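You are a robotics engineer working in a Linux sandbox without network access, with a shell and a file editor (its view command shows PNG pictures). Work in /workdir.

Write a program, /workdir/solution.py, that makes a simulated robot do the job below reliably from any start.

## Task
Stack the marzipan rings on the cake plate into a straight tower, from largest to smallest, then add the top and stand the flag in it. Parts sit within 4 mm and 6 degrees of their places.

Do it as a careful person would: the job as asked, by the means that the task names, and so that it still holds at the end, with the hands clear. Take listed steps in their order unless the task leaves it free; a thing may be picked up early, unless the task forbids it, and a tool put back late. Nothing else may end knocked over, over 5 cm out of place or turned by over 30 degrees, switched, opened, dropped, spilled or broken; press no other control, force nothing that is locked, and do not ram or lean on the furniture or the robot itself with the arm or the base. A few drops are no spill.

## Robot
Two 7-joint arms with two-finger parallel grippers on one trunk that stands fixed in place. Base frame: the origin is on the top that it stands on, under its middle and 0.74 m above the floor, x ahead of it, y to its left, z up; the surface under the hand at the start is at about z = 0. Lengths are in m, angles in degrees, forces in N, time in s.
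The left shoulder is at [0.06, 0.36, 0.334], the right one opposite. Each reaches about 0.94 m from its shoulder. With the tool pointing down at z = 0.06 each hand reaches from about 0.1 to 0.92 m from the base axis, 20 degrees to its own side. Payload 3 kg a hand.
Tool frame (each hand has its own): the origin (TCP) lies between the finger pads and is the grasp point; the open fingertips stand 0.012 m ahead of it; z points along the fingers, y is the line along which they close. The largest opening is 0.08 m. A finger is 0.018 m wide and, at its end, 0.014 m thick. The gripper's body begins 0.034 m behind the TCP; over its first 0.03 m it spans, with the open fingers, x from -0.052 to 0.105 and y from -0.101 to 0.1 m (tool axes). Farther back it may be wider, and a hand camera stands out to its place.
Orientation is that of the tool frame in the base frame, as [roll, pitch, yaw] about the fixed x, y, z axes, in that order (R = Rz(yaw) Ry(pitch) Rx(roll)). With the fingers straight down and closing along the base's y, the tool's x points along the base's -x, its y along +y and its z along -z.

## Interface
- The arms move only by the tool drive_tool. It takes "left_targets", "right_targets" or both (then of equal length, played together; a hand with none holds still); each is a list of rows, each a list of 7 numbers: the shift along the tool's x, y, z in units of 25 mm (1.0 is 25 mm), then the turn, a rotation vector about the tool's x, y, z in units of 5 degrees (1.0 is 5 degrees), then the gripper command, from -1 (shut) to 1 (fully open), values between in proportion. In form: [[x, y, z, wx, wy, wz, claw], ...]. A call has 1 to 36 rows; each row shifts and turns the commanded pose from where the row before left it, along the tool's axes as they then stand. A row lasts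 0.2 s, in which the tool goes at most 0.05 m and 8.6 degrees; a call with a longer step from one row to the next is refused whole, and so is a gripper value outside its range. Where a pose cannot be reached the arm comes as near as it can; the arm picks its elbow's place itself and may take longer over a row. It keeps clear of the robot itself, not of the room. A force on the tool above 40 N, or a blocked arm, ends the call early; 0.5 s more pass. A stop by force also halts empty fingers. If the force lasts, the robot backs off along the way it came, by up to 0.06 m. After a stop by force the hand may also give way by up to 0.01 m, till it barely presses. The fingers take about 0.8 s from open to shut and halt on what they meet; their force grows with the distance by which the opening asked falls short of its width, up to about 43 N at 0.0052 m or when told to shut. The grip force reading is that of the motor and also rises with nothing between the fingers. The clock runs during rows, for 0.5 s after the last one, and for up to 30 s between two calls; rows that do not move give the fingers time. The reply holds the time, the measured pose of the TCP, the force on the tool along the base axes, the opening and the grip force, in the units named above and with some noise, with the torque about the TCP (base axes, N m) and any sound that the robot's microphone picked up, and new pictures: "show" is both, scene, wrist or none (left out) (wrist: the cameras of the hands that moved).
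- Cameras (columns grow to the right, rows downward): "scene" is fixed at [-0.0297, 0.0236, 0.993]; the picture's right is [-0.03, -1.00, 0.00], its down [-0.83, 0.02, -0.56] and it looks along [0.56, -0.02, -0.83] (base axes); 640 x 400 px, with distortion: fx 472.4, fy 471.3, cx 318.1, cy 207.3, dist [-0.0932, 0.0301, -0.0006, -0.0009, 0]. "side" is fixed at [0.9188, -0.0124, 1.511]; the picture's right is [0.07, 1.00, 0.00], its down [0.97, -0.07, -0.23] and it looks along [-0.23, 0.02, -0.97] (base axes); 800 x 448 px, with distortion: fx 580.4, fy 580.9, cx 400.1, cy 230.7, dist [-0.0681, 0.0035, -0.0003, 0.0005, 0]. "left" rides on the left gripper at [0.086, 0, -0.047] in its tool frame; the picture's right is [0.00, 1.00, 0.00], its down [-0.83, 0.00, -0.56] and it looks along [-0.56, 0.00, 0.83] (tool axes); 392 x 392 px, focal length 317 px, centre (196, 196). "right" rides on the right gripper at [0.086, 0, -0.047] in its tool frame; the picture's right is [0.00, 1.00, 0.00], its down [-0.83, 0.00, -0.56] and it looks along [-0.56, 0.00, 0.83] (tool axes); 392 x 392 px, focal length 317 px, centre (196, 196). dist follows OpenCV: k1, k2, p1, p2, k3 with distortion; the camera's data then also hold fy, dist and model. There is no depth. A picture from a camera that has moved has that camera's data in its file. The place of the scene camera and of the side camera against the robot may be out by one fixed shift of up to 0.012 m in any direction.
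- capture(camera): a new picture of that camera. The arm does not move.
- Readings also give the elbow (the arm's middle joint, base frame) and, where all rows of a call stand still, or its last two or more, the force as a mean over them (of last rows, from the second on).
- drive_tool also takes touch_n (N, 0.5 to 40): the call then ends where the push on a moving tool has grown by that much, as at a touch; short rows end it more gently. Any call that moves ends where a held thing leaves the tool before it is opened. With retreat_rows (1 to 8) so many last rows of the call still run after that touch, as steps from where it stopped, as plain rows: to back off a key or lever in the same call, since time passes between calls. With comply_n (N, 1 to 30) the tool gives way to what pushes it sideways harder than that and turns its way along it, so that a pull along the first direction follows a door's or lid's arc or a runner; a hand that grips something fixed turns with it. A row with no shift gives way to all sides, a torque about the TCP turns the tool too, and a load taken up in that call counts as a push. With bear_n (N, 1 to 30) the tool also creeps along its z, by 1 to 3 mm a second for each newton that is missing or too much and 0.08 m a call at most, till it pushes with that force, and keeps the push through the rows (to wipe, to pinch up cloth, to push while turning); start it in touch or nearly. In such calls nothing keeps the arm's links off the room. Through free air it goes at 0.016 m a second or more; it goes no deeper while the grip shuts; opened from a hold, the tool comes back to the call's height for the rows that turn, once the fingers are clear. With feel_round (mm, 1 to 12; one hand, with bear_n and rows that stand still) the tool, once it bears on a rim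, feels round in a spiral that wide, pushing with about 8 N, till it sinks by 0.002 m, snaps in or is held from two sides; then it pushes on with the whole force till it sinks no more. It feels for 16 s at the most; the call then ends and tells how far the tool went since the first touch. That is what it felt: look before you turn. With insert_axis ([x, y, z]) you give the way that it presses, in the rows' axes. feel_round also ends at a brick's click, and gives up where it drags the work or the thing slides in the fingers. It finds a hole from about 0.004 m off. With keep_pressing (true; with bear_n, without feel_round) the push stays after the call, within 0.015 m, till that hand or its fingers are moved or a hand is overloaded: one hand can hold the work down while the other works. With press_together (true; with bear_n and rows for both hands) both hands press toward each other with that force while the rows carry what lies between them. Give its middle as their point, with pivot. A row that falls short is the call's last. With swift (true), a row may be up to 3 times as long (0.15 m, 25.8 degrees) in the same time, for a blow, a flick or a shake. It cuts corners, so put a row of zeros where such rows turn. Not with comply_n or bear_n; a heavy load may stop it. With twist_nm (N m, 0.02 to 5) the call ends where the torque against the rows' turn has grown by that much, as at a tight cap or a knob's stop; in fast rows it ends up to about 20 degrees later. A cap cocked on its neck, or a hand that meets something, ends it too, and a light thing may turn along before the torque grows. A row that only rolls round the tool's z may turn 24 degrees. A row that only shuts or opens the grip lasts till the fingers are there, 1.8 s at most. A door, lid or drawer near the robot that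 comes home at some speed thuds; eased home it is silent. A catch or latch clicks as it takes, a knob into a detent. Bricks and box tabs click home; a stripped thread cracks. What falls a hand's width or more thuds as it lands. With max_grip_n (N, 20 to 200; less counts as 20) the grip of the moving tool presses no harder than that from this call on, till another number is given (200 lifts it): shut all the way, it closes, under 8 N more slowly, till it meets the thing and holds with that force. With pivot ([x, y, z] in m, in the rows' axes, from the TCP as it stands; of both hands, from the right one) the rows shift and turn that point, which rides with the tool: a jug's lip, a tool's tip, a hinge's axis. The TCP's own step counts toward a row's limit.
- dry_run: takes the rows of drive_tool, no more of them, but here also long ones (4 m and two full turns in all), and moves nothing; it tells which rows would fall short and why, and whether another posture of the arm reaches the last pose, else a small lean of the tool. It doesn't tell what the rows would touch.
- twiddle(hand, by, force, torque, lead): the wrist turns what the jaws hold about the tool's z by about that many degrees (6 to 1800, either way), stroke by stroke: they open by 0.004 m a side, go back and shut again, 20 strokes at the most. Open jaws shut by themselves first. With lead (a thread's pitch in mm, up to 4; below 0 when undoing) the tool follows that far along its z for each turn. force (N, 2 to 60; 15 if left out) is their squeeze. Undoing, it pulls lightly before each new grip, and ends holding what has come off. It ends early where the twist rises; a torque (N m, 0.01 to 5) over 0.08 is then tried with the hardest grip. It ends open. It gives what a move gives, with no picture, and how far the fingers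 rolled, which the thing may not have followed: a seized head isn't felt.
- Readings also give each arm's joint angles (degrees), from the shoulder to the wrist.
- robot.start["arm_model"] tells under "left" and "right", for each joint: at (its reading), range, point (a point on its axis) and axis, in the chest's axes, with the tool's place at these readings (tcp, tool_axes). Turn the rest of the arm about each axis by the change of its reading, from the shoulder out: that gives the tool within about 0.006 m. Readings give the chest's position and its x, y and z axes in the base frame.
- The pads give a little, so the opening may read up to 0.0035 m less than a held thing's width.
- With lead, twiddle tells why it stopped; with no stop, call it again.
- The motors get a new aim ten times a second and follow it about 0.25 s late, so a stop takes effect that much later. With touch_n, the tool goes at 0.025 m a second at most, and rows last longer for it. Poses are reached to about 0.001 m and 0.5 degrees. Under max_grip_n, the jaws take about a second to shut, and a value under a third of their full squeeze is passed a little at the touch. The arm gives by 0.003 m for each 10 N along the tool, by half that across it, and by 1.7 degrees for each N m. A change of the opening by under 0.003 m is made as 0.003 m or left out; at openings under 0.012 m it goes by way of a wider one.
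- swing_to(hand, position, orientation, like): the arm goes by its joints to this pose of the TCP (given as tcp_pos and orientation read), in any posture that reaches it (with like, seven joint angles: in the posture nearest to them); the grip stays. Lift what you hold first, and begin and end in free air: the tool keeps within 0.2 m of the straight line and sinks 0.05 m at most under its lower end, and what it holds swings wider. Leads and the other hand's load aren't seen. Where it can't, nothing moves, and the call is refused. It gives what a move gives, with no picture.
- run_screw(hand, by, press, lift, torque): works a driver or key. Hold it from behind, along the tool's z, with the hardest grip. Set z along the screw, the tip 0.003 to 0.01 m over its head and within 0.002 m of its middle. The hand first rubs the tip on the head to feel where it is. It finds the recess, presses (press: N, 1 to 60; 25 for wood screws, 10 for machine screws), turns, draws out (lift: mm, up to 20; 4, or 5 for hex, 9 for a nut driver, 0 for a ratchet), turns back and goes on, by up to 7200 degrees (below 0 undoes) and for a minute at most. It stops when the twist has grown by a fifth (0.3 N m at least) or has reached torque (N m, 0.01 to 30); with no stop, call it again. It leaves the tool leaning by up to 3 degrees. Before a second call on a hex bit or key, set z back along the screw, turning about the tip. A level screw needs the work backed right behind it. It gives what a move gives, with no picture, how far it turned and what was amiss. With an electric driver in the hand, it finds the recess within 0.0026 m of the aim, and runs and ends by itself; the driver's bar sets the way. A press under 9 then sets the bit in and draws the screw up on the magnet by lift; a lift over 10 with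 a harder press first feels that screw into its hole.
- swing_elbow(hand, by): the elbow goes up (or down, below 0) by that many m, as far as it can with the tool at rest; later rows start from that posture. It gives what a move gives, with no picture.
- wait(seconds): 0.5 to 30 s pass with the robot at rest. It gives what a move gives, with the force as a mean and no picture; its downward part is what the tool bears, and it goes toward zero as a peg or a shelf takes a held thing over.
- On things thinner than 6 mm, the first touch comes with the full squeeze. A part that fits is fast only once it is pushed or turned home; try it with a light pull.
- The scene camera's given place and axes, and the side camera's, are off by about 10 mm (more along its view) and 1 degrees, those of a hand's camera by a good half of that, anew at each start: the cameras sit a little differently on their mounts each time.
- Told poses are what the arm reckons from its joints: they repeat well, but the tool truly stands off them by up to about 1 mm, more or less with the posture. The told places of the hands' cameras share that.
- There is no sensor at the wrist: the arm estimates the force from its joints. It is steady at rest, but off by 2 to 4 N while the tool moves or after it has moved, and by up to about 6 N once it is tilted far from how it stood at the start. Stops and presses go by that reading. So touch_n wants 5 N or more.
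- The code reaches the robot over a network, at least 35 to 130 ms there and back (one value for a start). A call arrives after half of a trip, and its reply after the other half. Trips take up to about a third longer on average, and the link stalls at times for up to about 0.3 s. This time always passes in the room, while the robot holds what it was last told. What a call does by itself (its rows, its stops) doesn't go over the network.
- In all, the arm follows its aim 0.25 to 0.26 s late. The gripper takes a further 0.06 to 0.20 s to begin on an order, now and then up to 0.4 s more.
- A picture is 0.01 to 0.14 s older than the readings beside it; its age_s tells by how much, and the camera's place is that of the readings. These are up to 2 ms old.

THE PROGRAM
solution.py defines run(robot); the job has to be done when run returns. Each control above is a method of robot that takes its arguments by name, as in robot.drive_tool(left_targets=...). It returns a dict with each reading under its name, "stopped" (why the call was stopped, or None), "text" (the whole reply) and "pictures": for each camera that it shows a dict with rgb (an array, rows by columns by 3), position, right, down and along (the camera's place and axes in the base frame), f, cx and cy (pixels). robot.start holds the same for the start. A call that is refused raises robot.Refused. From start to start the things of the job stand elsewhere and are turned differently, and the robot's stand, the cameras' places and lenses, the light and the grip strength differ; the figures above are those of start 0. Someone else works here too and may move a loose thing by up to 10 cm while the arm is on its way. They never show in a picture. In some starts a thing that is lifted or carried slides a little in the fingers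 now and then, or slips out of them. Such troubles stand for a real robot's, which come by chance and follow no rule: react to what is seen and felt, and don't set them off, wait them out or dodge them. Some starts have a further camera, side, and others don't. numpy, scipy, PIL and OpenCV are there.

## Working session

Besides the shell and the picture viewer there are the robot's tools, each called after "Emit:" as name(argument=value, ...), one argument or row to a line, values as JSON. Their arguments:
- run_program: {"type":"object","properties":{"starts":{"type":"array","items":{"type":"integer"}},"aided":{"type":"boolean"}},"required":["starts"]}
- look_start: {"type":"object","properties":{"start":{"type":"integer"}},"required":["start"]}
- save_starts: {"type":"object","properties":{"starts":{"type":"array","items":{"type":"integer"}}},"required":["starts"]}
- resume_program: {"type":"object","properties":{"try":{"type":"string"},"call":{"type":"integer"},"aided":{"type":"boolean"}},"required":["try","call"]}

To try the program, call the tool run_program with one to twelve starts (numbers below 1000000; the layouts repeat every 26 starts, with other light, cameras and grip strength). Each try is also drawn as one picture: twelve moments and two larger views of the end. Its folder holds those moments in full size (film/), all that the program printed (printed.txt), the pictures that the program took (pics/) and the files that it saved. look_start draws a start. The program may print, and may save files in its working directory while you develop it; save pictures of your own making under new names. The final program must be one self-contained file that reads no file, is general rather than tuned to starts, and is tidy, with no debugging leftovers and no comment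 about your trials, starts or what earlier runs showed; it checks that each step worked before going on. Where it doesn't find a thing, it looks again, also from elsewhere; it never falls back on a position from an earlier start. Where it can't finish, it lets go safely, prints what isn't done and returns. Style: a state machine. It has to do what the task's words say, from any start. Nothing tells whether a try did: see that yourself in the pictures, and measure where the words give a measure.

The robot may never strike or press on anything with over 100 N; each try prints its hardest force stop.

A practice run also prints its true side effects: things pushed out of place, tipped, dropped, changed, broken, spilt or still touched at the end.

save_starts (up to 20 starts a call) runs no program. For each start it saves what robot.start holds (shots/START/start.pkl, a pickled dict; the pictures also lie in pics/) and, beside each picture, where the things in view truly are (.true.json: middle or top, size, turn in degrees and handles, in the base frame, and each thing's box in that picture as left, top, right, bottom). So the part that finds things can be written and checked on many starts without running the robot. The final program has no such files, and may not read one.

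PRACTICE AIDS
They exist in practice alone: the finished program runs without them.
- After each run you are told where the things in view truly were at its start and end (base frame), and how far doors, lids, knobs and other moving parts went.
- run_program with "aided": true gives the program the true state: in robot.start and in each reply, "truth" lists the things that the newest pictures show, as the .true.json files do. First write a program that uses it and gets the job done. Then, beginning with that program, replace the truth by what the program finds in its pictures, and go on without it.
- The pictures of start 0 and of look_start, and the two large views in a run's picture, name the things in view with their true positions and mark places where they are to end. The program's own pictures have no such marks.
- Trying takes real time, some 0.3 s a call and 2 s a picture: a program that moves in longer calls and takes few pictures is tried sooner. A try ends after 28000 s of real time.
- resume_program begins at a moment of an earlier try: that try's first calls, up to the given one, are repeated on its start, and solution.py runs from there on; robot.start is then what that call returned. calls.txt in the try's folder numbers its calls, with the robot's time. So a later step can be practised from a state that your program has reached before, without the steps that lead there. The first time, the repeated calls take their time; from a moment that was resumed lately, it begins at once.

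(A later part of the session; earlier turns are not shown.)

```bash
cd /workdir/dev; cat p3_motion.py
```

```text
# -------------------------------------------------------------------- motion

DOWN = np.diag([-1.0, 1.0, -1.0])
OPEN = 0.08
# The hand behind its fingers, as boxes in the tool frame: palm, camera bracket and flange.
HAND = (([-0.033, -0.102, -0.2], [0.033, 0.102, -0.034]),
        ([-0.054, -0.026, -0.11], [0.107, 0.026, -0.034]),
        ([-0.047, -0.047, -0.2], [0.047, 0.047, -0.09]))
HAND_CORNERS = np.concatenate([box_corners(*box) for box in HAND])
UPPER_ARM, FOREARM, WRIST_OFFSET, FLANGE, ARM_RADIUS = 0.327, 0.393, 0.088, 0.207, 0.058
# In radians: how far the forearm's axis passes above the elbow, and how far it may sway.
ELBOW_CRANK, SWAY = 0.21, 0.12
MAX_ROWS = 36


class Setback(Exception):
    """A step did not work; the job takes stock and tries again."""


def attitude(yaw, pitch=0.0):
    """Tool axes, fingers down.  A pitch above zero raises the camera's side."""
    return turn("z", yaw) @ DOWN @ turn("y", pitch)


class Room:
    """What a hand has to keep clear of: parts, the ground and the leaflet.

    The leaflet leans back from behind the board, so all that strip is kept clear.
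    """

    def __init__(self, bodies, board, hands=()):
        self.points = np.concatenate([np.zeros((0, 3))] + [it.points() for it in (*bodies, *hands)])
        self.plates = [body for body in bodies if body.shape is PLATE]
        self.board = board

    def ground_gap(self, points):
        """The least height of the points above the table, the board or the plate's rim."""
        ground = np.full(len(points), BOARD_HEIGHT)
        if self.board:
            ground *= box_distance(self.board.local(points)[:, :2], *BOARD) < 6 * MM
        for plate in self.plates:
            radii = np.linalg.norm((points - plate.pos)[:, :2], axis=1)
            ground[radii < PLATE.radius + 6 * MM] = plate.pos[2] + PLATE.height
        return (points[:, 2] - ground).min()

    def leaflet_gap(self, points):
        if not self.board:
            return np.inf
        x, y, z = self.board.local(points).T
        face = 0.9 * (x - BOARD[0][0] + 0.02 + 0.45 * z)
        beside = np.abs(y - np.mean(BOARD, axis=0)[1]) - 0.32
        beyond = np.stack([face, beside, z - 0.255], axis=1)
        return box_distance(beyond, [-2] * 3, [0] * 3).min()

    def clearance(self, hand, pose, opening, load=None):
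        """The least gap between these and the arm, the hand or the load in its fingers."""
        local = pose.local(self.points)
        local = local[np.abs(local[:, :2]).max(axis=1) < 0.2]
        mirrored = np.column_stack([local[:, 0], np.abs(local[:, 1]), local[:, 2]])
        gaps = [box_distance(mirrored, *box).min(initial=1) for box in finger_boxes(opening)]
        corners = pose.world(HAND_CORNERS)
        gaps += [box_distance(local, *box).min(initial=1) - 3 * MM for box in HAND]
        gaps += [self.ground_gap(corners) - 3 * MM, self.leaflet_gap(corners)]
        arm = hand.forearm(pose)
        tall = self.points[self.points[:, 2] > 0.08]
        gaps += [min(cdist(tall, arm).min(initial=1), self.leaflet_gap(arm)) - ARM_RADIUS]
        if load:
            points = load.points()
            box = points.min(axis=0), points.max(axis=0)
            gaps += [box_distance(local, *box).min(initial=1),
                     self.leaflet_gap(pose.world(box_corners(*box)))]
        return min(gaps)

    def route(self, hand, goal, opening, load):
        """The lowest way to the goal that keeps well clear: straight, or up, across and down."""
        ends = [(pose, self.clearance(hand, pose, opening, load)) for pose in (hand.pose, goal)]

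        def slack(pose):
            wanted = min(gap - 2 * MM + 0.3 * (apart(pose.pos, end.pos)
                                               + 0.1 * np.linalg.norm(pose.axes - end.axes))
                         for end, gap in ends)
            return self.clearance(hand, pose, opening, load) - min(wanted, 0.02)

        ways = [[goal]]
        for height in np.arange(min(hand.pose.pos[2], goal.pos[2]) + 0.03, 0.46, 0.03):
            ways.append([hand.within_reach(end.shifted(UP * (height - end.pos[2])))
                         for end, _ in ends if end.pos[2] < height] + [goal])
        for way in ways:
            if all(slack(pose) >= 0 for leg in zip([hand.pose] + way, way)
                   for pose in hand.between(*leg, np.linspace(0, 1, hand.steps(*leg, 0.02) + 1))):
                return way
        raise Setback("there is no clear way")


class Hand:
    REACH = 0.695
    MAX_TWIST = 125

    def __init__(self, robot, name):
        self.robot, self.name = robot, name
        self.side = 1 if name == "left" else -1
        self.model = robot.start["arm_model"][name]
        self.pivots = np.add(robot.start["chest position"], self.model["point"])
        self.shoulder = self.pivots[1]
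        self.rest = Pose(self.shoulder + [0.6, 0.1 * self.side, 0.0], attitude(0))
        self.note(robot.start)
        self.opening = OPEN
        self.camera = Camera(self.posture.told, robot.start["pictures"][name])

    def note(self, reply):
        axes = Rotation.from_euler("xyz", reply[f"{self.name}_orientation"], degrees=True)
        told = Pose(np.array(reply[f"{self.name}_tcp_pos"]), axes.as_matrix())
        self.gap = reply[f"{self.name}_finger_gap"]
        self.squeeze = reply[f"{self.name}_grasp_force"]
        self.joints = reply[f"{self.name}_joint angles"]
        self.elbow = np.array(reply[f"{self.name}_elbow"])
        link, screws = TOOL, []
        turns = np.radians(np.subtract(self.joints, self.model["at"]))
        for pivot, axis, angle in zip(self.pivots[:6], self.model["axis"], turns):
            pivot, axis = link.world(pivot), link.axes @ axis
            screws.append([*np.cross(axis, told.pos - pivot), *axis])
            spin = rotation(angle * axis)
            link = Pose(pivot + spin @ (link.pos - pivot), spin @ link.axes)
        self.posture = Posture(told, np.array(screws))

    @property
    def pose(self):
        return self.camera.tool(self.posture)

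    @property
    def holding(self):
        return self.squeeze > 1 and self.gap > 3 * MM

    @property
    def contorted(self):
        return abs(self.joints[2]) > 50

    def points(self):
        """The hand as something for the other hand to keep clear of."""
        finger = np.concatenate([box_points(*box, 4 * MM) for box in finger_boxes(self.gap)])
        body = [box_points(*box, 0.02) for box in HAND]
        return self.pose.world(np.concatenate([finger, finger * [1, -1, 1], *body]))

    def forearm(self, pose):
        """Middles of balls that fill the arm's end.  The forearm bulges to the inner side.

        The straighter the wrist, the farther a sway of the elbow swings it round the tool.
        """
        flange, wrist, axis = pose.backed(FLANGE).pos, self.wrist(pose), pose.axes[:, 2]
        back, stretch = unit(self.shoulder - wrist), self.stretch(pose)
        cosine = (FOREARM ** 2 + stretch ** 2 - UPPER_ARM ** 2) / (2 * FOREARM * stretch)
        rise = np.arccos(min(cosine, 1)) + ELBOW_CRANK
        to_elbow = rotation(rise * unit(np.cross(back, UP))) @ back
        straight = unit(wrist - flange)
        sideways = np.cross(axis, straight)
        swung = unit((max(to_elbow @ straight, 0) + SWAY) * straight
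                     + np.outer(to_elbow @ sideways + np.array([-SWAY, 0, SWAY]), sideways))
        inward = self.side * np.cross(swung, axis)
        return np.concatenate([[flange]] + [
            flange + WRIST_OFFSET * swung + along * to_elbow + aside * inward
            for along, aside in ((0, 0), (0, 0.07), (0.07, 0), (0.07, 0.06), (0.14, 0.03))])

    def wrist(self, pose):
        flange, axis = pose.backed(FLANGE).pos, pose.axes[:, 2]
        back = self.shoulder - flange
        return flange + WRIST_OFFSET * unit(back - (back @ axis) * axis)

    def stretch(self, pose):
        return np.linalg.norm(self.wrist(pose) - self.shoulder)

    @property
    def elbow_swing(self):
        """How far the elbow has swung aside from its highest place."""
        line = unit(self.wrist(self.pose) - self.shoulder)
        upper_arm = self.elbow - self.shoulder
        return angle_between(unit(np.cross(line, UP)), unit(np.cross(line, upper_arm)))

    def easy_yaw(self, place):
        """The yaw at which the last joint is in the middle of its range."""
        x, y, _ = place - self.shoulder
        return np.degrees(np.arctan2(y, x)) - 45 * self.side

    def twist(self, pose):
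        level = rotation(-lean_vector(-pose.axes[:, 2])) @ pose.axes @ DOWN
        yaw = np.degrees(np.arctan2(level[1, 0], level[0, 0]))
        return (yaw - self.easy_yaw(pose.pos) + 180) % 360 - 180

    def yaw(self, pose):
        return self.easy_yaw(pose.pos) + self.twist(pose)

    def reaches(self, pose):
        return 0.235 < self.stretch(pose) < self.REACH and abs(self.twist(pose)) < self.MAX_TWIST

    def within_reach(self, pose):
        while self.stretch(pose) > self.REACH:
            pose = pose.shifted(5 * MM * unit((self.shoulder - pose.pos) * [1, 1, 0]))
        return pose

    def facing(self, target, distance, axes):
        """The pose with these axes from which the camera looks straight at the target."""
        mount = self.camera.told
        return Pose(target - axes @ (mount.pos + distance * mount.axes[:, 2]), axes)

    def steps(self, start, goal, pace):
        """Rows needed from pose to pose."""
        lean = angle_between(start.axes[:, 2], goal.axes[:, 2])
        swing = lean + abs(self.yaw(goal) - self.yaw(start))
        return int(max(np.linalg.norm(goal.pos - start.pos) / pace, swing / 7.5)) + 1

    def between(self, start, goal, shares):
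        """Poses part of the way along, turning the way round that the last joint allows."""
        first, last = (np.concatenate([pose.pos, lean_vector(-pose.axes[:, 2]), [self.yaw(pose)]])
                       for pose in (start, goal))
        for share in shares:
            mix = first + share * (last - first)
            yield Pose(mix[:3], rotation(mix[3:6]) @ attitude(mix[6]))

    def move(self, way, pace=0.045, touch=None, look=False):
        """Go through the poses; return the picture from the end if asked to look.

        With `touch` the move is slow and ends early at that force.
        """
        if self.elbow_swing > 20:
            self.note(self.robot.swing_elbow(hand=self.name, by=0.3))
        poses = [self.pose]
        for goal in way:
            if touch:
                lengths = [1] * self.steps(poses[-1], goal, 4.5 * MM)
            else:
                lengths = [0.4] + [1] * (self.steps(poses[-1], goal, pace) - 1) + [0.5, 0.15]
            poses += self.between(poses[-1], goal, np.cumsum(lengths) / sum(lengths))
        skew = self.posture.told.axes @ self.pose.axes.T
        poses = [Pose(pose.pos, skew @ pose.axes) for pose in poses]
        rows = [[*a.local(b.pos) / 0.025,
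                 *Rotation.from_matrix(a.axes.T @ b.axes).as_rotvec(degrees=True) / 5]
                for a, b in zip(poses, poses[1:] + poses[-1:])]
        was_holding = self.holding
        reply = self.drive(rows, look, **({"touch_n": touch} if touch else {}))
        if was_holding and not self.holding:
            raise Setback("it slipped out of the fingers")
        if not touch and np.linalg.norm(self.pose.pos - way[-1].pos) > 8 * MM:
            raise Setback(f"the {self.name} hand fell short: {reply['stopped']}")
        return self.picture(reply["pictures"]) if look else None

    def picture(self, shots=None):
        shots = shots or self.robot.capture(camera=self.name)["pictures"]
        return Picture(self.camera, shots[self.name], self.posture, self.gap)

    def set_fingers(self, opening):
        self.opening = opening
        self.drive([[0] * 6] * 3, False, max_grip_n=20)

    def pinch(self, hold):
        """Close on a part.  The jaws only hold steady while well short of the opening asked."""
        self.set_fingers(hold.width - hold.squeeze)
        if self.opening > 0.01 and (self.squeeze < 4 or self.gap - self.opening < 1.2 * MM):
            self.set_fingers(self.opening - 3.2 * MM)
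        if not self.holding or not -8 * MM < self.gap - hold.width < 4 * MM:
            raise Setback("the fingers did not close on it")

    def drive(self, rows, look, **options):
        rows = [[float(value) for value in (*row, 2 * self.opening / OPEN - 1)] for row in rows]
        while True:
            chunk, rows = rows[:MAX_ROWS], rows[MAX_ROWS:]
            reply = self.robot.drive_tool(**{f"{self.name}_targets": chunk}, **options,
                                          show="wrist" if look and not rows else "none")
            self.note(reply)
            if reply["stopped"] or not rows:
                return reply

    def straighten(self):
        """Bring the elbow back up, with the hand at its place of rest."""
        self.note(self.robot.swing_to(hand=self.name, position=self.rest.pos.tolist(),
                                      orientation=[180, 0, 180], like=[0, 20, 0, 110, 0, 50, 0]))
```

```bash
cd /workdir/dev; cat p4_grips.py p5_job.py
```

```text
# --------------------------------------------------------------------- grips

# Marzipan is soft, so the fingers are asked to close only `squeeze` past its width.
# `radius` is where the fingers hold a ring's wall, or 0 to hold the part across.
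# `tips` and `waist` are the heights of the fingertips and of the pads' bearing above its underside.
Hold = namedtuple("Hold", "radius width squeeze opening tips waist", defaults=(3 * MM, 10 * MM))
Grip = namedtuple("Grip", "hand pose opening")
# A look at a target, with the tool's yaw and pitch; `face` is the side to see it from, if any.
View = namedtuple("View", "target distance yaw pitch face", defaults=(0, None))
APPROACH = 0.045
RELEASE = 0.013
MAX_TILT = 40
PITCHES = (0, -8, 8, -15, 15, -21, 21, 28)
STEEP_PITCHES = (-28, -36, 36, -44, 44)


def hold_for(shape):
    width = 2 * shape.radius
    if shape is FLAG:
        return Hold(0, width, width, 0.032, 90 * MM, 101 * MM)
    if width < 0.07:
        return Hold(0, width, 5.5 * MM, width + 0.014)
    hold = Hold(shape.radius - WALL / 2 - 0.4 * MM, WALL, 3 * MM, 0.034)
    return hold._replace(tips=5 * MM) if shape is RINGS[0] else hold


def fingertips(pose, opening):
    tips = box_corners(*finger_boxes(opening)[0])
    return pose.world(np.concatenate([tips, tips * [1, -1, 1]]))


def strain(hand, pose):
    """Cost of a pose for the arm: it likes a middling twist and some reach to spare."""
    stretch = hand.stretch(pose)
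    return (hand.twist(pose) / 100) ** 2 + max(stretch - 0.64, 0.29 - stretch, 0) / 0.05


def crowding(clearance):
    return np.inf if clearance < 0.5 * MM else max(0.016 - clearance, 0) ** 2 / 0.007 ** 2


def cheapest(options, further_cost):
    """The best of (cost, option) pairs; the further cost is worked out only where it matters."""
    least, best = np.inf, None
    for cost, option in sorted(options, key=lambda pair: pair[0]):
        if cost >= least:
            break
        cost += further_cost(option)
        if cost < least:
            least, best = cost, option
    return best


def plan_grip(part, hands, room, failed=()):
    """The best way, if any, to take the part: square, clear, and across grips that failed.

    Where room is tight, the fingers open less and do not reach as deep.
    """
    hold, frame = hold_for(part.shape), part.frame
    pitches = PITCHES + (STEEP_PITCHES if part.tilt > MAX_TILT else ())
    sides = (1, -1) if hold.radius else (0,)
    options = []
    for yaw, pitch, side, tight in product(range(0, 360, 10), pitches, sides, (False, True)):
        axes, opening = frame.axes @ attitude(yaw, pitch), hold.opening - 6 * MM * tight
        pose = Pose(part.pos + hold.waist * part.axis + side * hold.radius * axes[:, 1], axes)
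        ahead = 12 * MM + 9 * MM * np.tan(np.radians(abs(pitch)))
        pose = pose.backed(ahead - (hold.waist - hold.tips) / np.cos(np.radians(pitch)))
        rise = max(1.5 * MM - room.ground_gap(fingertips(pose, opening)), 2 * MM * tight)
        if rise > 4.5 * MM:
            continue
        pose = pose.backed(rise / np.cos(np.radians(pitch)))
        cost = (pitch / 8) ** 2 if hold.radius else abs(pitch) / 10
        cost += rise / (1.5 * MM) + tight
        cost += sum(8 if apart(pose.pos, other.pos) < 0.04 else 5
                    for other in failed if abs(axes[:, 1] @ other.axes[:, 1]) > 0.6)
        if part.shape is FLAG:
            toward_camera, toward_finger = part.side @ axes[:, 0], abs(part.side @ axes[:, 1])
            cost += (toward_camera > 0) + 3 * (toward_camera > 0.95) + 9 * (toward_finger > 0.6)
        for hand in hands:
            if hand.reaches(pose) and hand.reaches(pose.backed(APPROACH)):
                across = max(-hand.side * part.pos[1], 0) / 0.05
                options.append((cost + across + strain(hand, pose), Grip(hand, pose, opening)))

    def hindrance(grip):
        slanted = angle_between(part.axis, -grip.pose.axes[:, 2]) > max(PITCHES) + 1
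        if slanted and Room([part], None).clearance(*grip) < 2 * MM:
            return np.inf
        return crowding(room.clearance(*grip))

    return cheapest(options, hindrance)


def placing_pose(load, seat, yaw):
    """The tool pose that puts the load (a body in the tool frame) upright on the seat."""
    axes = turn("z", yaw) @ rotation(-lean_vector(DOWN @ load.axis)) @ DOWN
    return Pose(seat - axes @ load.pos, axes)


def present_yaw(hand, load):
    """The yaw for setting the load down as it faces now."""
    spin = hand.pose.axes @ placing_pose(load, hand.pose.pos, 0).axes.T
    return np.degrees(np.arctan2(spin[1, 0], spin[0, 0]))


def plan_placing(hand, load, seat, room):
    """The best yaw for setting the load down.  The flag is to keep facing the same way."""
    options = []
    for yaw in present_yaw(hand, load) + np.arange(0, 360, 15):
        pose = placing_pose(load, seat, yaw)
        if hand.reaches(pose) and hand.reaches(pose.shifted(0.07 * UP)):
            swing = abs(hand.yaw(pose) - hand.yaw(hand.pose))
            options.append((strain(hand, pose) + swing / (15 if load.shape is FLAG else 90), yaw))
    yaw = cheapest(options, lambda yaw: crowding(
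        room.clearance(hand, placing_pose(load, seat, yaw), hand.gap + RELEASE) - 5 * MM))
    if yaw is None:
        raise Setback("there is no room to set it down")
    return yaw


def plan_view(hand, view, room, screens):
    """A pose near the one asked for from which the target is seen free of the screens."""
    target, distance, yaw, pitch, face = view
    options = []
    for turned, tipped, farther in product(range(-180, 180, 20), (0, -12, 15, -30), (1, 1.3, 1.7)):
        pose = hand.facing(target, distance * farther, attitude(yaw + turned, pitch + tipped))
        if pitch + tipped > -20 and hand.reaches(pose):
            swing = abs(hand.yaw(pose) - yaw)
            cost = swing / 60 + abs(tipped) / 15 + 3 * (farther - 1) + strain(hand, pose)
            if face is not None:
                slant = angle_between(unit(pose.world(hand.camera.told.pos) - target), face)
                cost += max(slant - 38, 0) / 3
            options.append((cost, pose))

    def hindrance(pose):
        eye = pose.world(hand.camera.told.pos)
        hidden = any(screen.covers(eye, target[None], 0.025)[0] for screen in screens)
        return 3 * hidden + crowding(room.clearance(hand, pose, OPEN) - 0.01)

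    pose = cheapest(options, hindrance)
    if not pose:
        raise Setback("there is no room to look")
    return pose


# ----------------------------------------------------------------------- job

ORDER = RINGS + [TOP, FLAG]
FLAG_DEPTH = 23.5 * MM
HOOK_DEPTH = 14 * MM
# The flag leans toward its cloth in the loose hole, so the top is set a little the other way.
TOP_OFFSET = 1.3 * MM
TOP_LEEWAY = 0.9 * MM
HOVER = 0.055
DROP = 1.7 * MM
WELL_PLACED = 2 * MM
ASKEW = 3.5 * MM
MAX_TRIES = 10
MAX_SETBACKS = 25
# Yaw, pitch, distance and aim beside the plate of the views that calibrate a camera.
CALIBRATION_VIEWS = ((-20, 0, 0.32, 0.12), (45, -12, 0.23, 0.0), (90, 15, 0.38, 0.15),
                     (135, 0, 0.3, 0.08))
# Where the hands meet, well above the tower.
MEETING = np.array([0.58, 0.0, 0.38])


def overview(y):
    """The widest view straight down that an arm reaches."""
    return View(np.array([0.58, y, 0]), 0.54, 0, 34)


class Job:
    """The state machine.  Each state does one step and returns the next state."""

    def __init__(self, robot):
        # Besides setbacks and refusals, a picture that makes no sense can make a fit fail.
        self.troubles = (Setback, robot.Refused, LookupError, ValueError)
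        self.hands = [Hand(robot, "left"), Hand(robot, "right")]
        self.hand = self.hands[0]
        self.uncalibrated = list(self.hands)
        self.plate = self.holder = self.board = None
        self.plate_found = False
        self.loose = {}
        self.sought_in_vain = set()
        self.tower = []
        self.sound = 0
        self.survey_due = self.fallen = self.inverted = self.hemmed_in = False
        self.grip = self.gripped = self.load = self.imprint = self.last_seen = self.waiting = None
        self.failed_grips = []
        self.tries = Counter()
        self.setbacks = 0
        self.faults = []

    def run(self):
        state = self.choose
        while state:
            try:
                state = state()
            except self.troubles as trouble:
                self.setbacks += 1
                print(f"{self.shape.name}: {trouble}")
                state = self.recover if self.setbacks < MAX_SETBACKS else self.finish

    # ---- states

    def choose(self):
        if not (self.plate_found and self.board):
            return self.find_plate
        if self.uncalibrated:
            return self.calibrate
        if len(self.tower) == len(ORDER):
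            return self.finish
        if self.missing:
            return self.find_fallen if self.fallen else self.search
        if self.survey_due:
            return self.survey
        if self.sound < len(self.tower) and not self.on_tower(self.loose[self.shape]):
            part = self.tower.pop()
            self.loose[part.shape] = part
        self.tries[self.shape] += 1
        if self.tries[self.shape] > MAX_TRIES:
            return self.finish
        return self.resume_flag if self.waiting and self.wanted is FLAG else self.inspect

    def find_plate(self):
        for picture in self.lookouts():
            if not self.plate_found:
                self.spot_plate(picture)
            if not self.board:
                self.spot_board(picture)
            if self.plate_found and self.board:
                return self.choose
        self.faults.append("the plate or the board was not found")
        return self.finish

    def calibrate(self):
        """Learn how the camera sits on the hand from views of the plate and the parts."""
        hand, plate = self.uncalibrated[0], self.plate
        camera = hand.camera
        pictures = [self.look(hand, *overview(plate.pos[1] + 0.21 * hand.side))]
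        for yaw, pitch, distance, aside in CALIBRATION_VIEWS:
            target = plate.middle + [0.03, hand.side * aside, 0]
            yaw -= 15 * (self.setbacks % 4)
            pictures.append(self.look(hand, target, distance, -hand.side * yaw, pitch))
        fit([(picture, plate) for picture in pictures], {plate: LEVEL}, (), WIDEST, camera)
        if not (compare(pictures, plate, ()).good()
                and all(compare([picture], plate, ()).share > 0.4 for picture in pictures)):
            self.plate_found, camera.errors = False, np.zeros(12)
            raise Setback("the views of the plate disagree")
        camera.doubt = MM
        self.see_holder(pictures)
        self.discover(pictures)
        sightings = [(picture, body) for picture, body in product(pictures, self.bodies())
                     if body.shape is not FLAG and picture.overlooks(body)
                     and self.measure([picture], body).good()]
        fit(sightings, {body: LEVEL if body.tilt < 2 else LOOSE for _, body in sightings},
            self.screens(), NARROW, camera)
        self.loose[FLAG] = Body(FLAG, self.holder.pos)
        fly_cloth(pictures, self.loose[FLAG])
        self.uncalibrated.remove(hand)
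        return self.choose

    def find_fallen(self):
        """Look at the tower from all round.  What has fallen may lie on it or lean against it."""
        target = (self.plate.pos + self.seat()) / 2
        pictures = [self.look(hand, target, 0.36, -hand.side * yaw, pitch)
                    for hand in sorted(self.hands, key=lambda hand: hand is not self.hand)
                    for yaw, pitch in ((50, -6), (90, 20), (130, -6))]
        part = find_tumbled(pictures, self.shape, self.screens(), self.board, self.plate)
        if part:
            self.loose[self.shape] = part
        self.fallen = False
        return self.choose

    def search(self):
        """Look for the missing parts from place after place; if need be, for all of them anew."""
        for _ in range(2):
            for picture in self.lookouts():
                self.refresh(picture)
                if not self.missing:
                    return self.choose
            if self.shape in self.loose:
                self.sought_in_vain.update(self.missing)
                return self.choose
            self.loose = {shape: body for shape, body in self.loose.items() if shape is FLAG}
        self.faults.append(f"the {self.shape.name} was not found")
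        return self.finish

    def inspect(self):
        """Measure the part from near by and again from just above the grip."""
        shape = self.wanted
        part = self.loose[shape]
        self.last_seen = part.pos
        plan = plan_grip(part, self.hands, self.room(shape), self.failed_grips)
        hand = plan.hand if plan else self.hand_for(part.pos)
        first = self.look(hand, part.middle, 0.17 + max(2 * shape.radius, shape.height) / 2,
                          yaw=hand.yaw(plan.pose) if plan else 0,
                          face=part.axis if part.tilt > 20 else None)
        self.refresh(first, focus=shape)
        if self.missing:
            raise Setback(f"the {self.missing[0].name} is no longer where it was")
        part = self.loose[shape]
        grip = plan_grip(part, [hand], self.room(shape), self.failed_grips)
        if not grip:
            self.hemmed_in = not (plan or shape is FLAG or part.tilt > 4 or self.on_tower(part))
            raise Setback("there is no room to take it")
        hand.opening = grip.opening
        second = self.travel(grip.pose.backed(APPROACH), look=True)
        found = self.settle([first, second], part)
        if not (self.credible(found, 0.35)
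                and compare([second], found.body, self.screens(shape)).share > 0.5):
            raise Setback("the two views of it disagree")
        self.loose[shape] = found.body
        if (np.linalg.norm(found.body.pos - part.pos) > 5 * MM
                or angle_between(found.body.axis, part.axis) > 7):
            return self.choose
        self.grip = grip.pose.carried(part.frame, found.body.frame)
        self.inverted = shape in RINGS and not iced(first, found.body)
        return self.grasp

    def grasp(self):
        hand, part = self.hand, self.loose[self.wanted]
        self.take(hand, part, self.grip)
        del self.loose[part.shape]
        if part.shape is RINGS[0] and apart(part.pos, self.seat()) < 0.02 and not self.awkward:
            return self.slide_home
        hand.move([hand.pose.shifted(0.035 * unit(part.axis + UP))], pace=0.02)
        return self.bring

    def bring(self):
        if self.awkward:
            return self.turn_over
        if self.load.shape is not self.shape:
            self.hemmed_in = False
            return self.hold_flag if self.within_grasp(self.loose[self.shape]) else self.draw_out
        return self.carry if self.sound == len(self.tower) else self.clear_away

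    def hold_flag(self):
        """This hand holds the flag out of the way while the other one goes on."""
< truncated lines 339-580 >
...e.pos - body.pos)
        sunk = self.overhang(body) < -4 * MM and body.pos[2] < BOARD_HEIGHT - slack
        if sunk or body.lowest < -slack:
            return False
        return body.lowest < BOARD_HEIGHT + slack or body.shape is self.shape and any(
            apart(body.pos, other.pos) < body.shape.radius + other.shape.radius
            and body.lowest < other.pos[2] + other.shape.height + slack
            for other in self.bodies() if other.shape is not body.shape)

    def credible(self, found, seen):
        """On or against the tower, the other rings take up half of a part's outline."""
        backed = self.on_tower(found.body) or found.body.tilt > MAX_TILT
        return found.good(seen / 2 if backed else seen)

    def leeway(self, shape, spot):
        """The least gap that a part would have from the others at this spot."""
        return min(apart(spot, body.pos) - body.shape.radius - shape.radius
                   for body in self.bodies() if body.shape is not shape)

    def within_grasp(self, part):
        """Whether the hand that is not at work can take the part."""
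        free = [hand for hand in self.hands if hand is not self.hand]
        return plan_grip(part, free, self.room(part.shape)) is not None

    def way_out(self, part):
        """The best straight slide of a hooked part to a place where it can be taken."""
        hand, shape, room = self.hand, part.shape, self.room(part.shape)
        tightest = min(self.leeway(shape, part.pos), 5 * MM) - 0.5 * MM

        def hindrance(shift):
            end = part.upright(part.pos + shift)
            free = self.overhang(end) < -shape.radius / 2 and all(
                self.leeway(shape, part.pos + step) > tightest
                and hand.reaches(hand.pose.shifted(step))
                and room.clearance(hand, hand.pose.shifted(step), hand.gap) > 3 * MM
                for step in np.linspace(shift / 12, shift, 12))
            return 0 if free and self.within_grasp(end) else np.inf

        def cost(shift):
            return np.linalg.norm(shift) + 3 * max(0.05 - self.leeway(shape, part.pos + shift), 0)

        shifts = np.concatenate([length * spokes(24) for length in np.geomspace(0.02, 0.18, 9)])
        shift = cheapest([(cost(shift), shift) for shift in shifts], hindrance)
        if shift is None:
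            raise Setback("there is no way to draw it out")
        return shift

    def screens(self, shape=None):
        """The bodies that hide or blur the outline of this shape."""
        return [body for body in self.bodies() if body.shape not in (shape, PLATE)]

    def room(self, without=None, tower=True):
        return Room([body for body in self.bodies() if body.shape is not without
                     and (tower or body not in (self.plate, *self.tower))], self.board)

    # ---- seeing

    def spot_plate(self, picture):
        for place in likely_places(picture, PLATE, BOARD_HEIGHT, 3):
            found = match([picture], Body(PLATE, place), Belief((0.03,) * 3, LEVEL.tilt),
                          self.screens())
            if found.good(seen=0.3) and abs(found.body.pos[2] - BOARD_HEIGHT) < 0.03:
                self.move_plate(np.append(found.body.pos[:2], BOARD_HEIGHT))
                self.plate_found = True
                return

    def move_plate(self, place):
        for body in self.tower:
            body.pos = body.pos + (place - self.plate.pos)
        self.plate = Body(PLATE, place)

    def spot_board(self, picture):
        """Find the flag holder: a round thing under the cloth, with the board round it."""
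        best = 1.6
        for place in likely_places(picture, HOLDER, BOARD_HEIGHT, 30):
            found = match([picture], Body(HOLDER, place), LEVEL, (), NARROW)
            if found.share < 0.45:
                continue
            board = max((Pose(found.body.pos, turn("z", yaw)) for yaw in range(-12, 13)),
                        key=lambda board: board_contrast(picture, board))
            flag = Body(FLAG, board.pos)
            score = found.share + fly_cloth([picture], flag) + board_contrast(picture, board) / 60
            if score > best:
                best, self.board, self.holder = score, board, Body(HOLDER, board.pos)
                self.loose[FLAG] = flag

    def measure(self, pictures, body):
        """Fit a body that is known to within a few millimetres."""
        return match(pictures, body, NEARBY, self.screens(body.shape), NARROW)

    def settle(self, pictures, guess):
        """Fit a part near a guess; it counts as lying level if that fits about as well."""
        others = self.screens(guess.shape)
        free = match_loose(pictures, guess, others)
        if guess.shape is FLAG or free.body.tilt > MAX_TILT:
            return free
        place, radius = free.body.pos, guess.shape.radius
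        overhang = self.overhang(free.body)
        height = BOARD_HEIGHT if overhang < radius / 2 else 0
        if apart(place, self.seat()) < 0.025:
            height = self.seat()[2]
        sight = place - pictures[-1].pose.pos
        level = match(pictures, guess.upright(place + sight * (height - place[2]) / sight[2]),
                      LEVEL, others, NARROW)
        on_edge = -8 * MM < overhang < radius + 8 * MM
        return level if level.share > min(free.share - 0.07, 1 if on_edge else 0.7) else free

    def discover(self, pictures):
        """Find in the first picture the parts whose places are unknown; the others check them."""
        accounted = [body.shape for body in (*self.bodies(), self.load) if body]
        picture, finds = pictures[0], []
        for shape in (shape for shape in ORDER[:-1] if shape not in accounted):
            for place in likely_places(picture, shape, BOARD_HEIGHT, 3):
                found = match_loose([picture], Body(shape, place), self.screens())
                if found.share > 0.5 and picture.overlooks(found.body):
                    found = self.identify([p for p in pictures if p.overlooks(found.body)],
                                          found.body)
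                    if (found and found.good(seen=0.6) and found.body.tilt < MAX_TILT
                            and found.body.shape not in accounted):
                        finds.append(found)
        for found in sorted(finds, key=lambda found: -found.share):
            body = found.body
            if body.shape not in self.loose and not any(
                    picture.lines_up(body, other) for other in self.loose.values()
                    if other.shape is not FLAG):
                self.loose[body.shape] = body

    def identify(self, pictures, guess):
        """Tell a part's size.  From afar, a ring can pass for a leaning one of the next size."""
        finds = [self.settle(pictures, guess)]
        if guess.shape in RINGS and 0.65 < finds[0].share < 0.92:
            finds += [self.settle(pictures, Body(ring, finds[0].body.pos)) for ring in RINGS
                      if MM < abs(ring.radius - guess.shape.radius) < 6 * MM]
        return max((found for found in finds if self.rests(found.body, pictures[0])),
                   key=lambda found: found.share, default=None)

    def discover_flag(self, picture):
        self.see_holder([picture])
        for place in (self.holder.pos, self.seat()):
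            flag = Body(FLAG, place)
            if fly_cloth([picture], flag) > 0.3:
                found = self.settle([picture], flag)
                if found.good(seen=0.25):
                    self.loose[FLAG] = found.body

    def refresh(self, picture, focus=None):
        """Bring all that the picture shows up to date.  It has to show the part in focus."""
        self.see_plate(picture)
        for shape, body in list(self.loose.items()):
            seen = compare([picture], body, self.screens(shape))
            doubted = seen.seen > 0.5 and seen.share < 0.8 and picture.overlooks(body)
            if shape is focus or doubted and shape is not FLAG:
                found = self.identify([picture], body)
                if found and found.body.shape is shape and self.credible(found, 0.25):
                    self.loose[shape] = found.body
                else:
                    del self.loose[shape]
        self.discover([picture])
        if self.shape is FLAG and FLAG not in self.loose:
            self.discover_flag(picture)

    def see_holder(self, pictures):
        found = match_holder(pictures, self.holder)
        if found.good():
            self.holder, self.board = found.body, Pose(found.body.pos, self.board.axes)

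    def see_plate(self, picture):
        if not picture.overlooks(self.plate):
            return
        others = self.screens() + ([self.load.carried(TOOL, picture.tool)] if self.load else [])
        found = match([picture], self.plate, Belief((3 * MM, 3 * MM, 0.1 * MM), LEVEL.tilt), others)
        if found.good(seen=0.2):
            self.move_plate(found.body.pos)
        elif found.seen > 0.2 and found.share < 0.4:
            self.plate_found = False
            raise Setback("the plate is no longer where it was")

    def see_top(self, picture):
        """See where the top stands under the flag; return whether that could be made out."""
        self.see_plate(picture)
        found = match([picture], self.tower[-1], LEVEL,
                      [*self.screens(TOP), self.load.carried(TOOL, picture.tool)], NARROW)
        if found.good(seen=0.25):
            self.tower[-1] = found.body
        return found.good(seen=0.25)

    def see_load(self, picture):
        """See how the part now lies in the fingers; return whether that could be made out."""
        if self.load.shape in RINGS:
            seen = self.imprint and self.imprint.follow(picture)
        else:
            found = match_held(picture, self.gripped, hold_for(self.load.shape).waist,
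                               self.screens() if self.load.shape is TOP else ())
            seen = found.body.carried(picture.tool, TOOL) if found.good(seen=0.1) else None
        self.load = seen or self.load
        return seen is not None

    # ---- moving

    def travel(self, goal, look=False):
        hand = self.hand
        way = self.room().route(hand, goal, max(hand.gap, hand.opening), self.load)
        return hand.move(way, 0.035 if self.load else 0.045, look=look)

    def use(self, hand):
        """Give the work to this hand, with the other one out of its way."""
        for other in self.hands:
            away = np.linalg.norm(other.pose.pos - other.rest.pos) > 0.02
            if away and other is not hand or other.contorted:
                self.hand = other
                self.travel(other.rest)
                if other.contorted:
                    other.straighten()
        self.hand = hand

    def rest_hands(self):
        self.use(None)

    def look(self, hand, target, distance, yaw, pitch=0, face=None):
        self.use(hand)
        hand.opening = OPEN
        screens = [body for body in self.screens(self.shape)
                   if body.middle[2] > target[2] + 0.02 and apart(body.pos, target) > 0.02]
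        pose = plan_view(hand, View(target, distance, yaw, pitch, face), self.room(), screens)
        return self.travel(pose, look=True)

    def lookouts(self):
        """Yield pictures of where the part was last seen, the tower and all that is in reach."""
        views = [] if self.last_seen is None else [View(self.last_seen, 0.33, 0, 10)]
        views += [View(self.seat(), 0.24, 0, 10)] if self.tower else []
        views += [overview(y) for y in (0, 0.25, -0.25)]
        views += [View(np.array([x, y * side, 0]), 0.38, 0, 34) for side in (-1, 1)
                  for x, y in ((0.72, 0.42), (0.4, 0.42), (0.45, 0.1), (0.72, 0.1))]
        for view in views:
            yield self.look(self.hand_for(view.target), *view)

    def take(self, hand, part, grip):
        """Bring the open fingers round the part, see that it is there and close them."""
        picture = hand.move([grip], touch=8, look=True)
        if np.linalg.norm(hand.pose.pos - grip.pos) > 3 * MM:
            self.failed_grips.append(grip)
            raise Setback("the fingers met something on their way")
        there = self.measure([picture], part)
        if there.seen > 0.1 and (there.share < 0.4 or apart(there.body.pos, part.pos) > 4 * MM):
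            raise Setback("it is not between the fingers")
        hold = hold_for(part.shape)
        hand.pinch(hold)
        self.hand, self.failed_grips = hand, []
        self.load = self.gripped = part.carried(grip, TOOL)
        if hold.radius:
            self.load.side = -unit(self.load.pos * [0, 1, 0])
        shows_icing = part.shape in RINGS and not self.inverted
        self.imprint = Imprint(hand.picture(), self.load) if shows_icing else None

    def lower(self, seat, drop=9 * MM):
        """Lower the load almost onto the seat.  Pressed, the rings would creep."""
        hand, shape = self.hand, self.load.shape
        yaw = present_yaw(hand, self.load)
        near = seat + UP * (FLAG_DEPTH * (shape is FLAG) + 0.011)
        for _ in range(3):
            self.see_load(hand.move([placing_pose(self.load, near, yaw)], pace=0.02, look=True))
            if apart(self.held.pos, seat) < 2 * MM and self.held.tilt < 1.2:
                break
        tips = fingertips(placing_pose(self.load, seat, yaw), hand.gap + RELEASE)
        lift = max(1.5 * MM - self.room().ground_gap(tips), DROP)
        self.shift_load(seat + lift * UP, touch=5)
        if self.held.pos[2] > seat[2] + max(lift + 3 * MM, drop):
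            raise Setback("it met something on the way down")

    def shift_load(self, place, **options):
        return self.hand.move([self.hand.pose.shifted(place - self.held.pos)], **options)

    def let_go(self, seat=None):
        hand = self.hand
        if self.load:
            part, self.load = self.held, None
            part.pos = part.pos if seat is None else seat
            self.loose[part.shape] = part
            hand.set_fingers(min(hand.gap + RELEASE, OPEN))
            hand.move([hand.pose.backed(0.035)], pace=0.025)

    def put_aside(self):
        """Set the load down on the nearest free spot of the board."""
        if not self.load:
            return
        hand, shape = self.hand, self.load.shape
        margin = max(shape.radius, 1.4 * shape.height)
        ranges = [np.arange(low + margin, high - margin, 0.02) for low, high in zip(*BOARD)]
        spots = self.board.world(np.array(list(product(*ranges, [0.0]))))
        spot = min(spots, key=lambda spot: (apart(spot, hand.rest.pos)
                                            + 20 * max(0.045 - self.leeway(shape, spot), 0)))
        yaw = plan_placing(hand, self.load, spot, self.room())
        self.travel(placing_pose(self.load, spot + HOVER * UP, yaw))
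        self.lower(spot, drop=HOVER)
        self.let_go(spot)


def run(robot):
    Job(robot).run()
```

```bash
cd /workdir/dev; cat feas5.py; ps aux | grep feas5 | head; nproc
```

```text
exec(open('/workdir/dev/feas.py').read().split("if __name__")[0])
from multiprocessing import Pool
Hand.pose=property(lambda s:s._p)
new=Hand.forearm
def old(self,pose):
    wrist, axis = self.wrist(pose), pose.axes[:, 2]
    back = unit(self.shoulder - wrist)
    to_elbow = unit(back + min(1.3 * (0.8 - self.stretch(pose)), 0.6) * UP)
    inward = self.side * unit(np.cross(back, axis))
    return np.array([pose.pos - 0.207 * axis] + [wrist + along * to_elbow + aside * inward for along, aside in ((0, 0), (0, 0.07), (0.07, 0), (0.07, 0.06), (0.14, 0.03))])
def attempt(J,shape):
    for h in J.hands: h._p=h.rest
    b=J.loose[shape]; g=plan_grip(b,J.hands,J.room(shape))
    if not g: return 'nogrip',0,0
    h=g.hand; pts=np.concatenate([t.points() for t in J.tower]); pts=pts[pts[:,2]>.08]
    gap=(cdist(pts,new(h,g.pose)).min(initial=1)-ARM_RADIUS)*1000
    try:
        v=plan_view(h,View(b.middle,.17+max(2*shape.radius,shape.height)/2,h.yaw(g.pose)),J.room(),J.tower); J.room().route(h,v,OPEN,None); h._p=v
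        J.room().route(h,g.pose.backed(APPROACH),g.opening,None)
        load=b.carried(g.pose,TOOL); h._p=g.pose.shifted(.035*b.axis); h.gap=hold_for(shape).width
        room=J.room(shape); yaw=plan_placing(h,load,J.seat(),J.room(shape,False)); room.route(h,placing_pose(load,J.seat()+UP*HOVER,yaw),h.gap,load)
    except Setback as e: return str(e),gap,0
    return 'ok',gap,angle_between(g.pose.axes[:,2],-UP)
def one(s):
    rng=np.random.default_rng(s); out=[]
    for k in range(6,12):
        shape=ORDER[k]
        for t in range(1 if shape is FLAG else 7):
            J=scene(s,shape); b=J.loose[shape]
            if t:
                for _ in range(50):
                    a=rng.uniform(0,7); p=b.pos+rng.uniform(.03,.1)*np.array([np.cos(a),np.sin(a),0]); p[2]=BOARD_HEIGHT
                    if J.leeway(shape,p)>3*MM and J.overhang(Body(shape,p))<-shape.radius/2: break
                else: continue
                J.loose[shape]=Body(shape,p)
            r=[]
            for m in (old,new): Hand.forearm=m; r.append(attempt(J,shape))
            out.append((s,k,t,(J.loose[shape].pos-J.plate.pos)[:2]*1000,*r))
    return out
with Pool(4) as P: A=sum(P.map(one,range(26)),[])
pickle.dump(A,open('/tmp/feas5.pkl','wb'))
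for name,sel in (('nominal',lambda a:a[2]==0),('moved',lambda a:a[2]>0)):
    B=[a for a in A if sel(a)]
    for j in (4,5): print(name,len(B),Counter(a[j][0] for a in B),'gap<0,<8,<16',[sum(a[j][1]<x and a[j][0]=='ok' for a in B) for x in (0,8,16)])
for a in A:
    if a[5][0]!='ok' and a[4][0]=='ok' or a[2]==0 and a[5][1]<16: print(a[0],ORDER[a[1]].name[:3],a[2],a[3].round(),a[4][0],round(a[4][1]),round(a[4][2]),'->',a[5][0],round(a[5][1]),round(a[5][2]))
agent    15173  0.0  0.0   4320  2672 ?        S    05:38   0:00 grep feas5
2
```

```bash
cat /tmp/bash_jobs.1000/374166bb8c44/stdout | tail -40; cat /tmp/bash_jobs.1000/374166bb8c44/stderr | tail
```

```text
nominal 156 Counter({'ok': 156}) gap<0,<8,<16 [np.int64(0), np.int64(1), np.int64(4)]
nominal 156 Counter({'ok': 156}) gap<0,<8,<16 [np.int64(0), np.int64(1), np.int64(5)]
moved 780 Counter({'ok': 741, 'nogrip': 38, 'there is no clear way': 1}) gap<0,<8,<16 [np.int64(3), np.int64(19), np.int64(42)]
moved 780 Counter({'ok': 741, 'nogrip': 38, 'there is no clear way': 1}) gap<0,<8,<16 [np.int64(0), np.int64(4), np.int64(27)]
5 top 0 [  62. -128.] ok 9 0 -> ok 15 8
12 top 0 [188. -49.] ok 4 21 -> ok 4 21
15 top 0 [177. -42.] ok 40 8 -> ok 12 0
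17 top 0 [128. 128.] ok 13 0 -> ok 13 0
23 top 0 [164.  -1.] ok 14 8 -> ok 14 8

real	10m14.177s
user	19m45.247s
sys	0m1.339s
```

```bash
cd /workdir/dev; sed -n 190,440p p5_job.py
```

```text
            return self.hold_flag if self.within_grasp(self.loose[self.shape]) else self.draw_out
        return self.carry if self.sound == len(self.tower) else self.clear_away

    def hold_flag(self):
        """This hand holds the flag out of the way while the other one goes on."""
        hand = self.hand
        self.travel(Pose(hand.rest.pos, self.grip.axes))
        self.waiting = hand, self.load, self.gripped
        self.loose[FLAG], self.load = self.held, None
        self.hands.remove(hand)
        self.hand = self.hands[0]
        return self.choose

    def resume_flag(self):
        self.rest_hands()
        (self.hand, self.load, self.gripped), self.waiting = self.waiting, None
        self.hands.append(self.hand)
        del self.loose[FLAG]
        return self.bring

    def draw_out(self):
        """Hook the pole into a part that the fingers cannot get at and draw it into the open."""
        hand, shape = self.hand, self.shape
        part, rise = self.loose[shape], UP * (shape.height - HOOK_DEPTH)
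        yaw = plan_placing(hand, self.load, part.pos + rise, self.room(shape))
        picture = self.travel(placing_pose(self.load, part.pos + rise + HOVER * UP, yaw), look=True)
        found = match([picture], part, LEVEL, [*self.screens(shape), self.held], NARROW)
        if not (self.see_load(picture) and found.good(seen=0.25)):
            raise Setback("it is not seen under the pole")
        part = self.loose[shape] = found.body
        self.lower(part.pos + rise)
        shift = self.way_out(part)
        hand.move([hand.pose.shifted(shift + shape.inner.min() * unit(shift))], touch=8)
        part.pos = part.pos + shift
        hand.move([hand.pose.shifted(0.035 * UP)], pace=0.02)
        return self.hold_flag

    def turn_over(self):
        """Pass the ring to the other hand, which takes it squarely by its other face."""
        giver = self.hand
        taker = self.hand_for(-giver.shoulder)
        if taker is giver:
            raise Setback("the other hand is not free to turn it over")
        on_edge = Pose(MEETING, turn("x", -90 * giver.side))
        self.travel(placing_pose(self.load, np.zeros(3), -45 * giver.side).carried(TOOL, on_edge))
        ring = self.held.flipped()
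        grip = plan_grip(ring, [taker], Room([], None, [giver]))
        if not grip:
            raise Setback("there is no room for the other hand")
        try:
            taker.opening = grip.opening
            pictures = [taker.move([grip.pose.backed(gap)], look=True) for gap in (0.12, APPROACH)]
            found = match(pictures, ring, PRESENTED, ())
            if found.share < 0.5:
                raise Setback("the other hand does not see it")
            self.inverted = not iced(pictures[0], found.body)
            self.take(taker, found.body, grip.pose.carried(ring.frame, found.body.frame))
        finally:
            empty = self.hand_for(-self.hand.shoulder)
            empty.set_fingers(min(empty.gap + 8 * MM, OPEN))
            empty.move([empty.pose.backed(0.08), empty.rest])
        return self.bring

    def slide_home(self):
        """Centre the first ring.  On the plate, the rim leaves too little of it to lift it by."""
        self.shift_load(self.seat() + DROP * UP, touch=8)
        self.let_go()
        return self.verify

    def carry(self):
        """Bring the part over the tower and see how it and the tower stand."""
        yaw = plan_placing(self.hand, self.load, self.seat(), self.room(self.shape, tower=False))
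        above = self.seat() + UP * (FLAG_DEPTH + 0.03 if self.shape is FLAG else HOVER)
        picture = self.travel(placing_pose(self.load, above, yaw), look=True)
        if not self.see_load(picture):
            raise Setback("it has shifted too far in the fingers")
        if self.shape is FLAG:
            self.see_top(picture)
        else:
            self.see_plate(picture)
        return self.set_down

    def set_down(self):
        self.lower(self.seat())
        return self.centre_top if self.shape is FLAG else self.release

    def centre_top(self):
        """The pole can nudge the top on its way in.  It also serves to ease the top back."""
        for _ in range(4):
            seen = self.see_top(self.hand.picture())
            miss = (self.plate.pos - TOP_OFFSET * self.held.side - self.seat()) * [1, 1, 0]
            if not seen or not TOP_LEEWAY < np.linalg.norm(miss) < 6 * MM:
                break
            self.shift_load(self.held.pos + miss, touch=5)
        return self.release

    def release(self):
        self.let_go(self.seat())
        return self.verify

    def verify(self):
        """Measure the part on the tower; it is taken again if it does not sit well."""
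        shape, hand = self.shape, self.hand
        part, pictures, release = self.loose[shape], [], hand.pose
        yaw = hand.yaw(release)
        for turned in (0, -np.copysign(80, hand.twist(hand.pose))):
            pictures.append(self.look(hand, part.middle, 0.2 + shape.height / 2, yaw + turned))
            self.see_plate(pictures[-1])
            found = self.settle(pictures, part)
            off = apart(found.body.pos, self.seat())
            sits = (found.good(seen=0.25) and abs(found.body.pos[2] - self.seat()[2]) < 4 * MM
                    and found.body.tilt < (6 if shape is FLAG else 4))
            if sits and off < WELL_PLACED and shape is not FLAG:
                break
        del self.loose[shape]
        misses = f"{off / MM:.1f} mm and {found.body.tilt:.1f} degrees off"
        if sits and off < WELL_PLACED * (1.5 if shape is FLAG or self.tries[shape] > 3 else 1):
            print(f"{shape.name}: in place, {misses}")
            self.tower.append(found.body)
            self.sound, self.last_seen = len(self.tower), None
            self.survey_due = shape is TOP
        elif found.good(seen=0.25):
            print(f"{shape.name}: to be set again, {misses}")
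            self.loose[shape] = found.body
            self.failed_grips.append(release)
        else:
            self.last_seen, self.fallen = self.plate.pos, shape is not FLAG
        return self.choose

    def survey(self):
        """Measure the tower by its flanks.  It is taken down to the lowest part that is askew."""
        hand, bodies = self.hand, [Body(b.shape, b.pos, b.axis) for b in (self.plate, *self.tower)]
        plate, *parts = bodies
        pictures = [self.look(hand, (plate.pos + self.seat()) / 2, 0.29, -hand.side * yaw, -18)
                    for yaw in (45, 105, 165)]
        others = parts + list(self.loose.values())
        fit(list(product(pictures, bodies)), dict.fromkeys(bodies, STACKED), others)
        for level, part in enumerate(parts):
            found = compare(pictures, part, [other for other in others if other is not part])
            if found.good(seen=0) and apart(part.pos, plate.pos) > ASKEW:
                print(f"{part.shape.name}: has moved, {apart(part.pos, plate.pos) / MM:.1f} mm off")
                self.tower[level] = part
                self.sound = min(self.sound, level)
        self.survey_due = False
        return self.choose

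    def clear_away(self):
        self.put_aside()
        return self.choose

    def recover(self):
        """Get the hand empty and free again."""
        hand = self.hand
        if self.load and self.tower:
            self.survey_due = True
        if self.load and hand.holding:
            return self.back_off if self.load.shape is FLAG else self.clear_away
        if self.load:
            lost, self.load = self.held, None
            self.last_seen = lost.pos * [1, 1, 0]
            self.fallen = lost.shape is not FLAG and apart(lost.pos, self.plate.pos) < 0.22
        if hand.squeeze > 1:
            hand.set_fingers(min(hand.gap + RELEASE, OPEN))
        if hand.pose.pos[2] < 0.3:
            hand.move([hand.within_reach(hand.pose.backed(0.04))], pace=0.02)
        return self.choose

    def back_off(self):
        """Lift the flag clear and turn the hand, to see it and the hole from another side."""
        hand = self.hand
        self.tries[FLAG] += 1
        if self.tries[FLAG] > MAX_TRIES:
            return self.finish
        hand.move([hand.within_reach(hand.pose.shifted(0.03 * UP))], pace=0.02)
        spin = turn("z", -np.copysign(50, hand.twist(hand.pose)))
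        self.travel(Pose(hand.pose.pos, spin @ hand.pose.axes))
        return self.bring

    def finish(self):
        """Let go of anything still held, take the hands away and say what is left undone."""
        steps = [self.put_aside, self.let_go]
        if self.waiting:
            steps += [self.resume_flag, *steps]
        for step in (*steps, self.rest_hands):
            try:
                step()
            except self.troubles as trouble:
                self.faults.append(str(trouble))
        left = [shape.name for shape in ORDER[self.sound:]]
        print("Not done: " + ", ".join(left) if left else "The tower is complete.")
        for fault in self.faults:
            print(fault)

    # ---- what is known

    @property
    def shape(self):
        """The part whose turn it is."""
        return ORDER[min(len(self.tower), len(ORDER) - 1)]

    @property
    def wanted(self):
        """The part to be taken next.  If that one is hemmed in, the flag helps to get at it."""
        return FLAG if self.hemmed_in and FLAG in self.loose else self.shape

    @property
    def missing(self):
        """The parts to be looked for: the next one, and those that might be in its way."""
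        return [shape for shape in ORDER[len(self.tower):] if shape not in self.loose
                and (shape is self.shape or shape not in self.sought_in_vain)]

    @property
    def held(self):
        """The load, in the base frame."""
        return self.load.carried(TOOL, self.hand.pose)

    @property
    def awkward(self):
        """Whether the load is a ring that cannot be set down as it is held."""
        slant = angle_between(self.load.axis, -UP)
        return self.load.shape in RINGS and (self.inverted or slant > max(PITCHES) + 1)

    def seat(self):
        """Where that part belongs."""
        if self.shape is FLAG:
            return self.tower[-1].pos + UP * (TOP.height - FLAG_DEPTH)
        seat = self.plate.pos + UP * (PLATE_FLOOR + len(self.tower) * RINGS[0].height)
        return seat - TOP_OFFSET * self.loose[FLAG].side if self.shape is TOP else seat

    def bodies(self):
        known = (self.plate, self.holder, *self.tower, *self.loose.values())
        return [body for body in known if body]

    def hand_for(self, place):
        return max(self.hands, key=lambda hand: hand.side * place[1])

    def on_tower(self, body):
        return (apart(body.pos, self.plate.pos) < PLATE.radius
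                and body.lowest > self.seat()[2] - 0.025)

    def overhang(self, body):
        """How far a body's middle lies beyond the board's edge; below zero over the board."""
        return box_distance(self.board.local(body.pos)[:2], *BOARD)

    def rests(self, body, picture):
        """Whether a part seen at this height can rest there.  One of the wrong size cannot."""
        slack = 0.025 * np.linalg.norm(picture.pose.pos - body.pos)
        sunk = self.overhang(body) < -4 * MM and body.pos[2] < BOARD_HEIGHT - slack
        if sunk or body.lowest < -slack:
            return False
        return body.lowest < BOARD_HEIGHT + slack or body.shape is self.shape and any(
```

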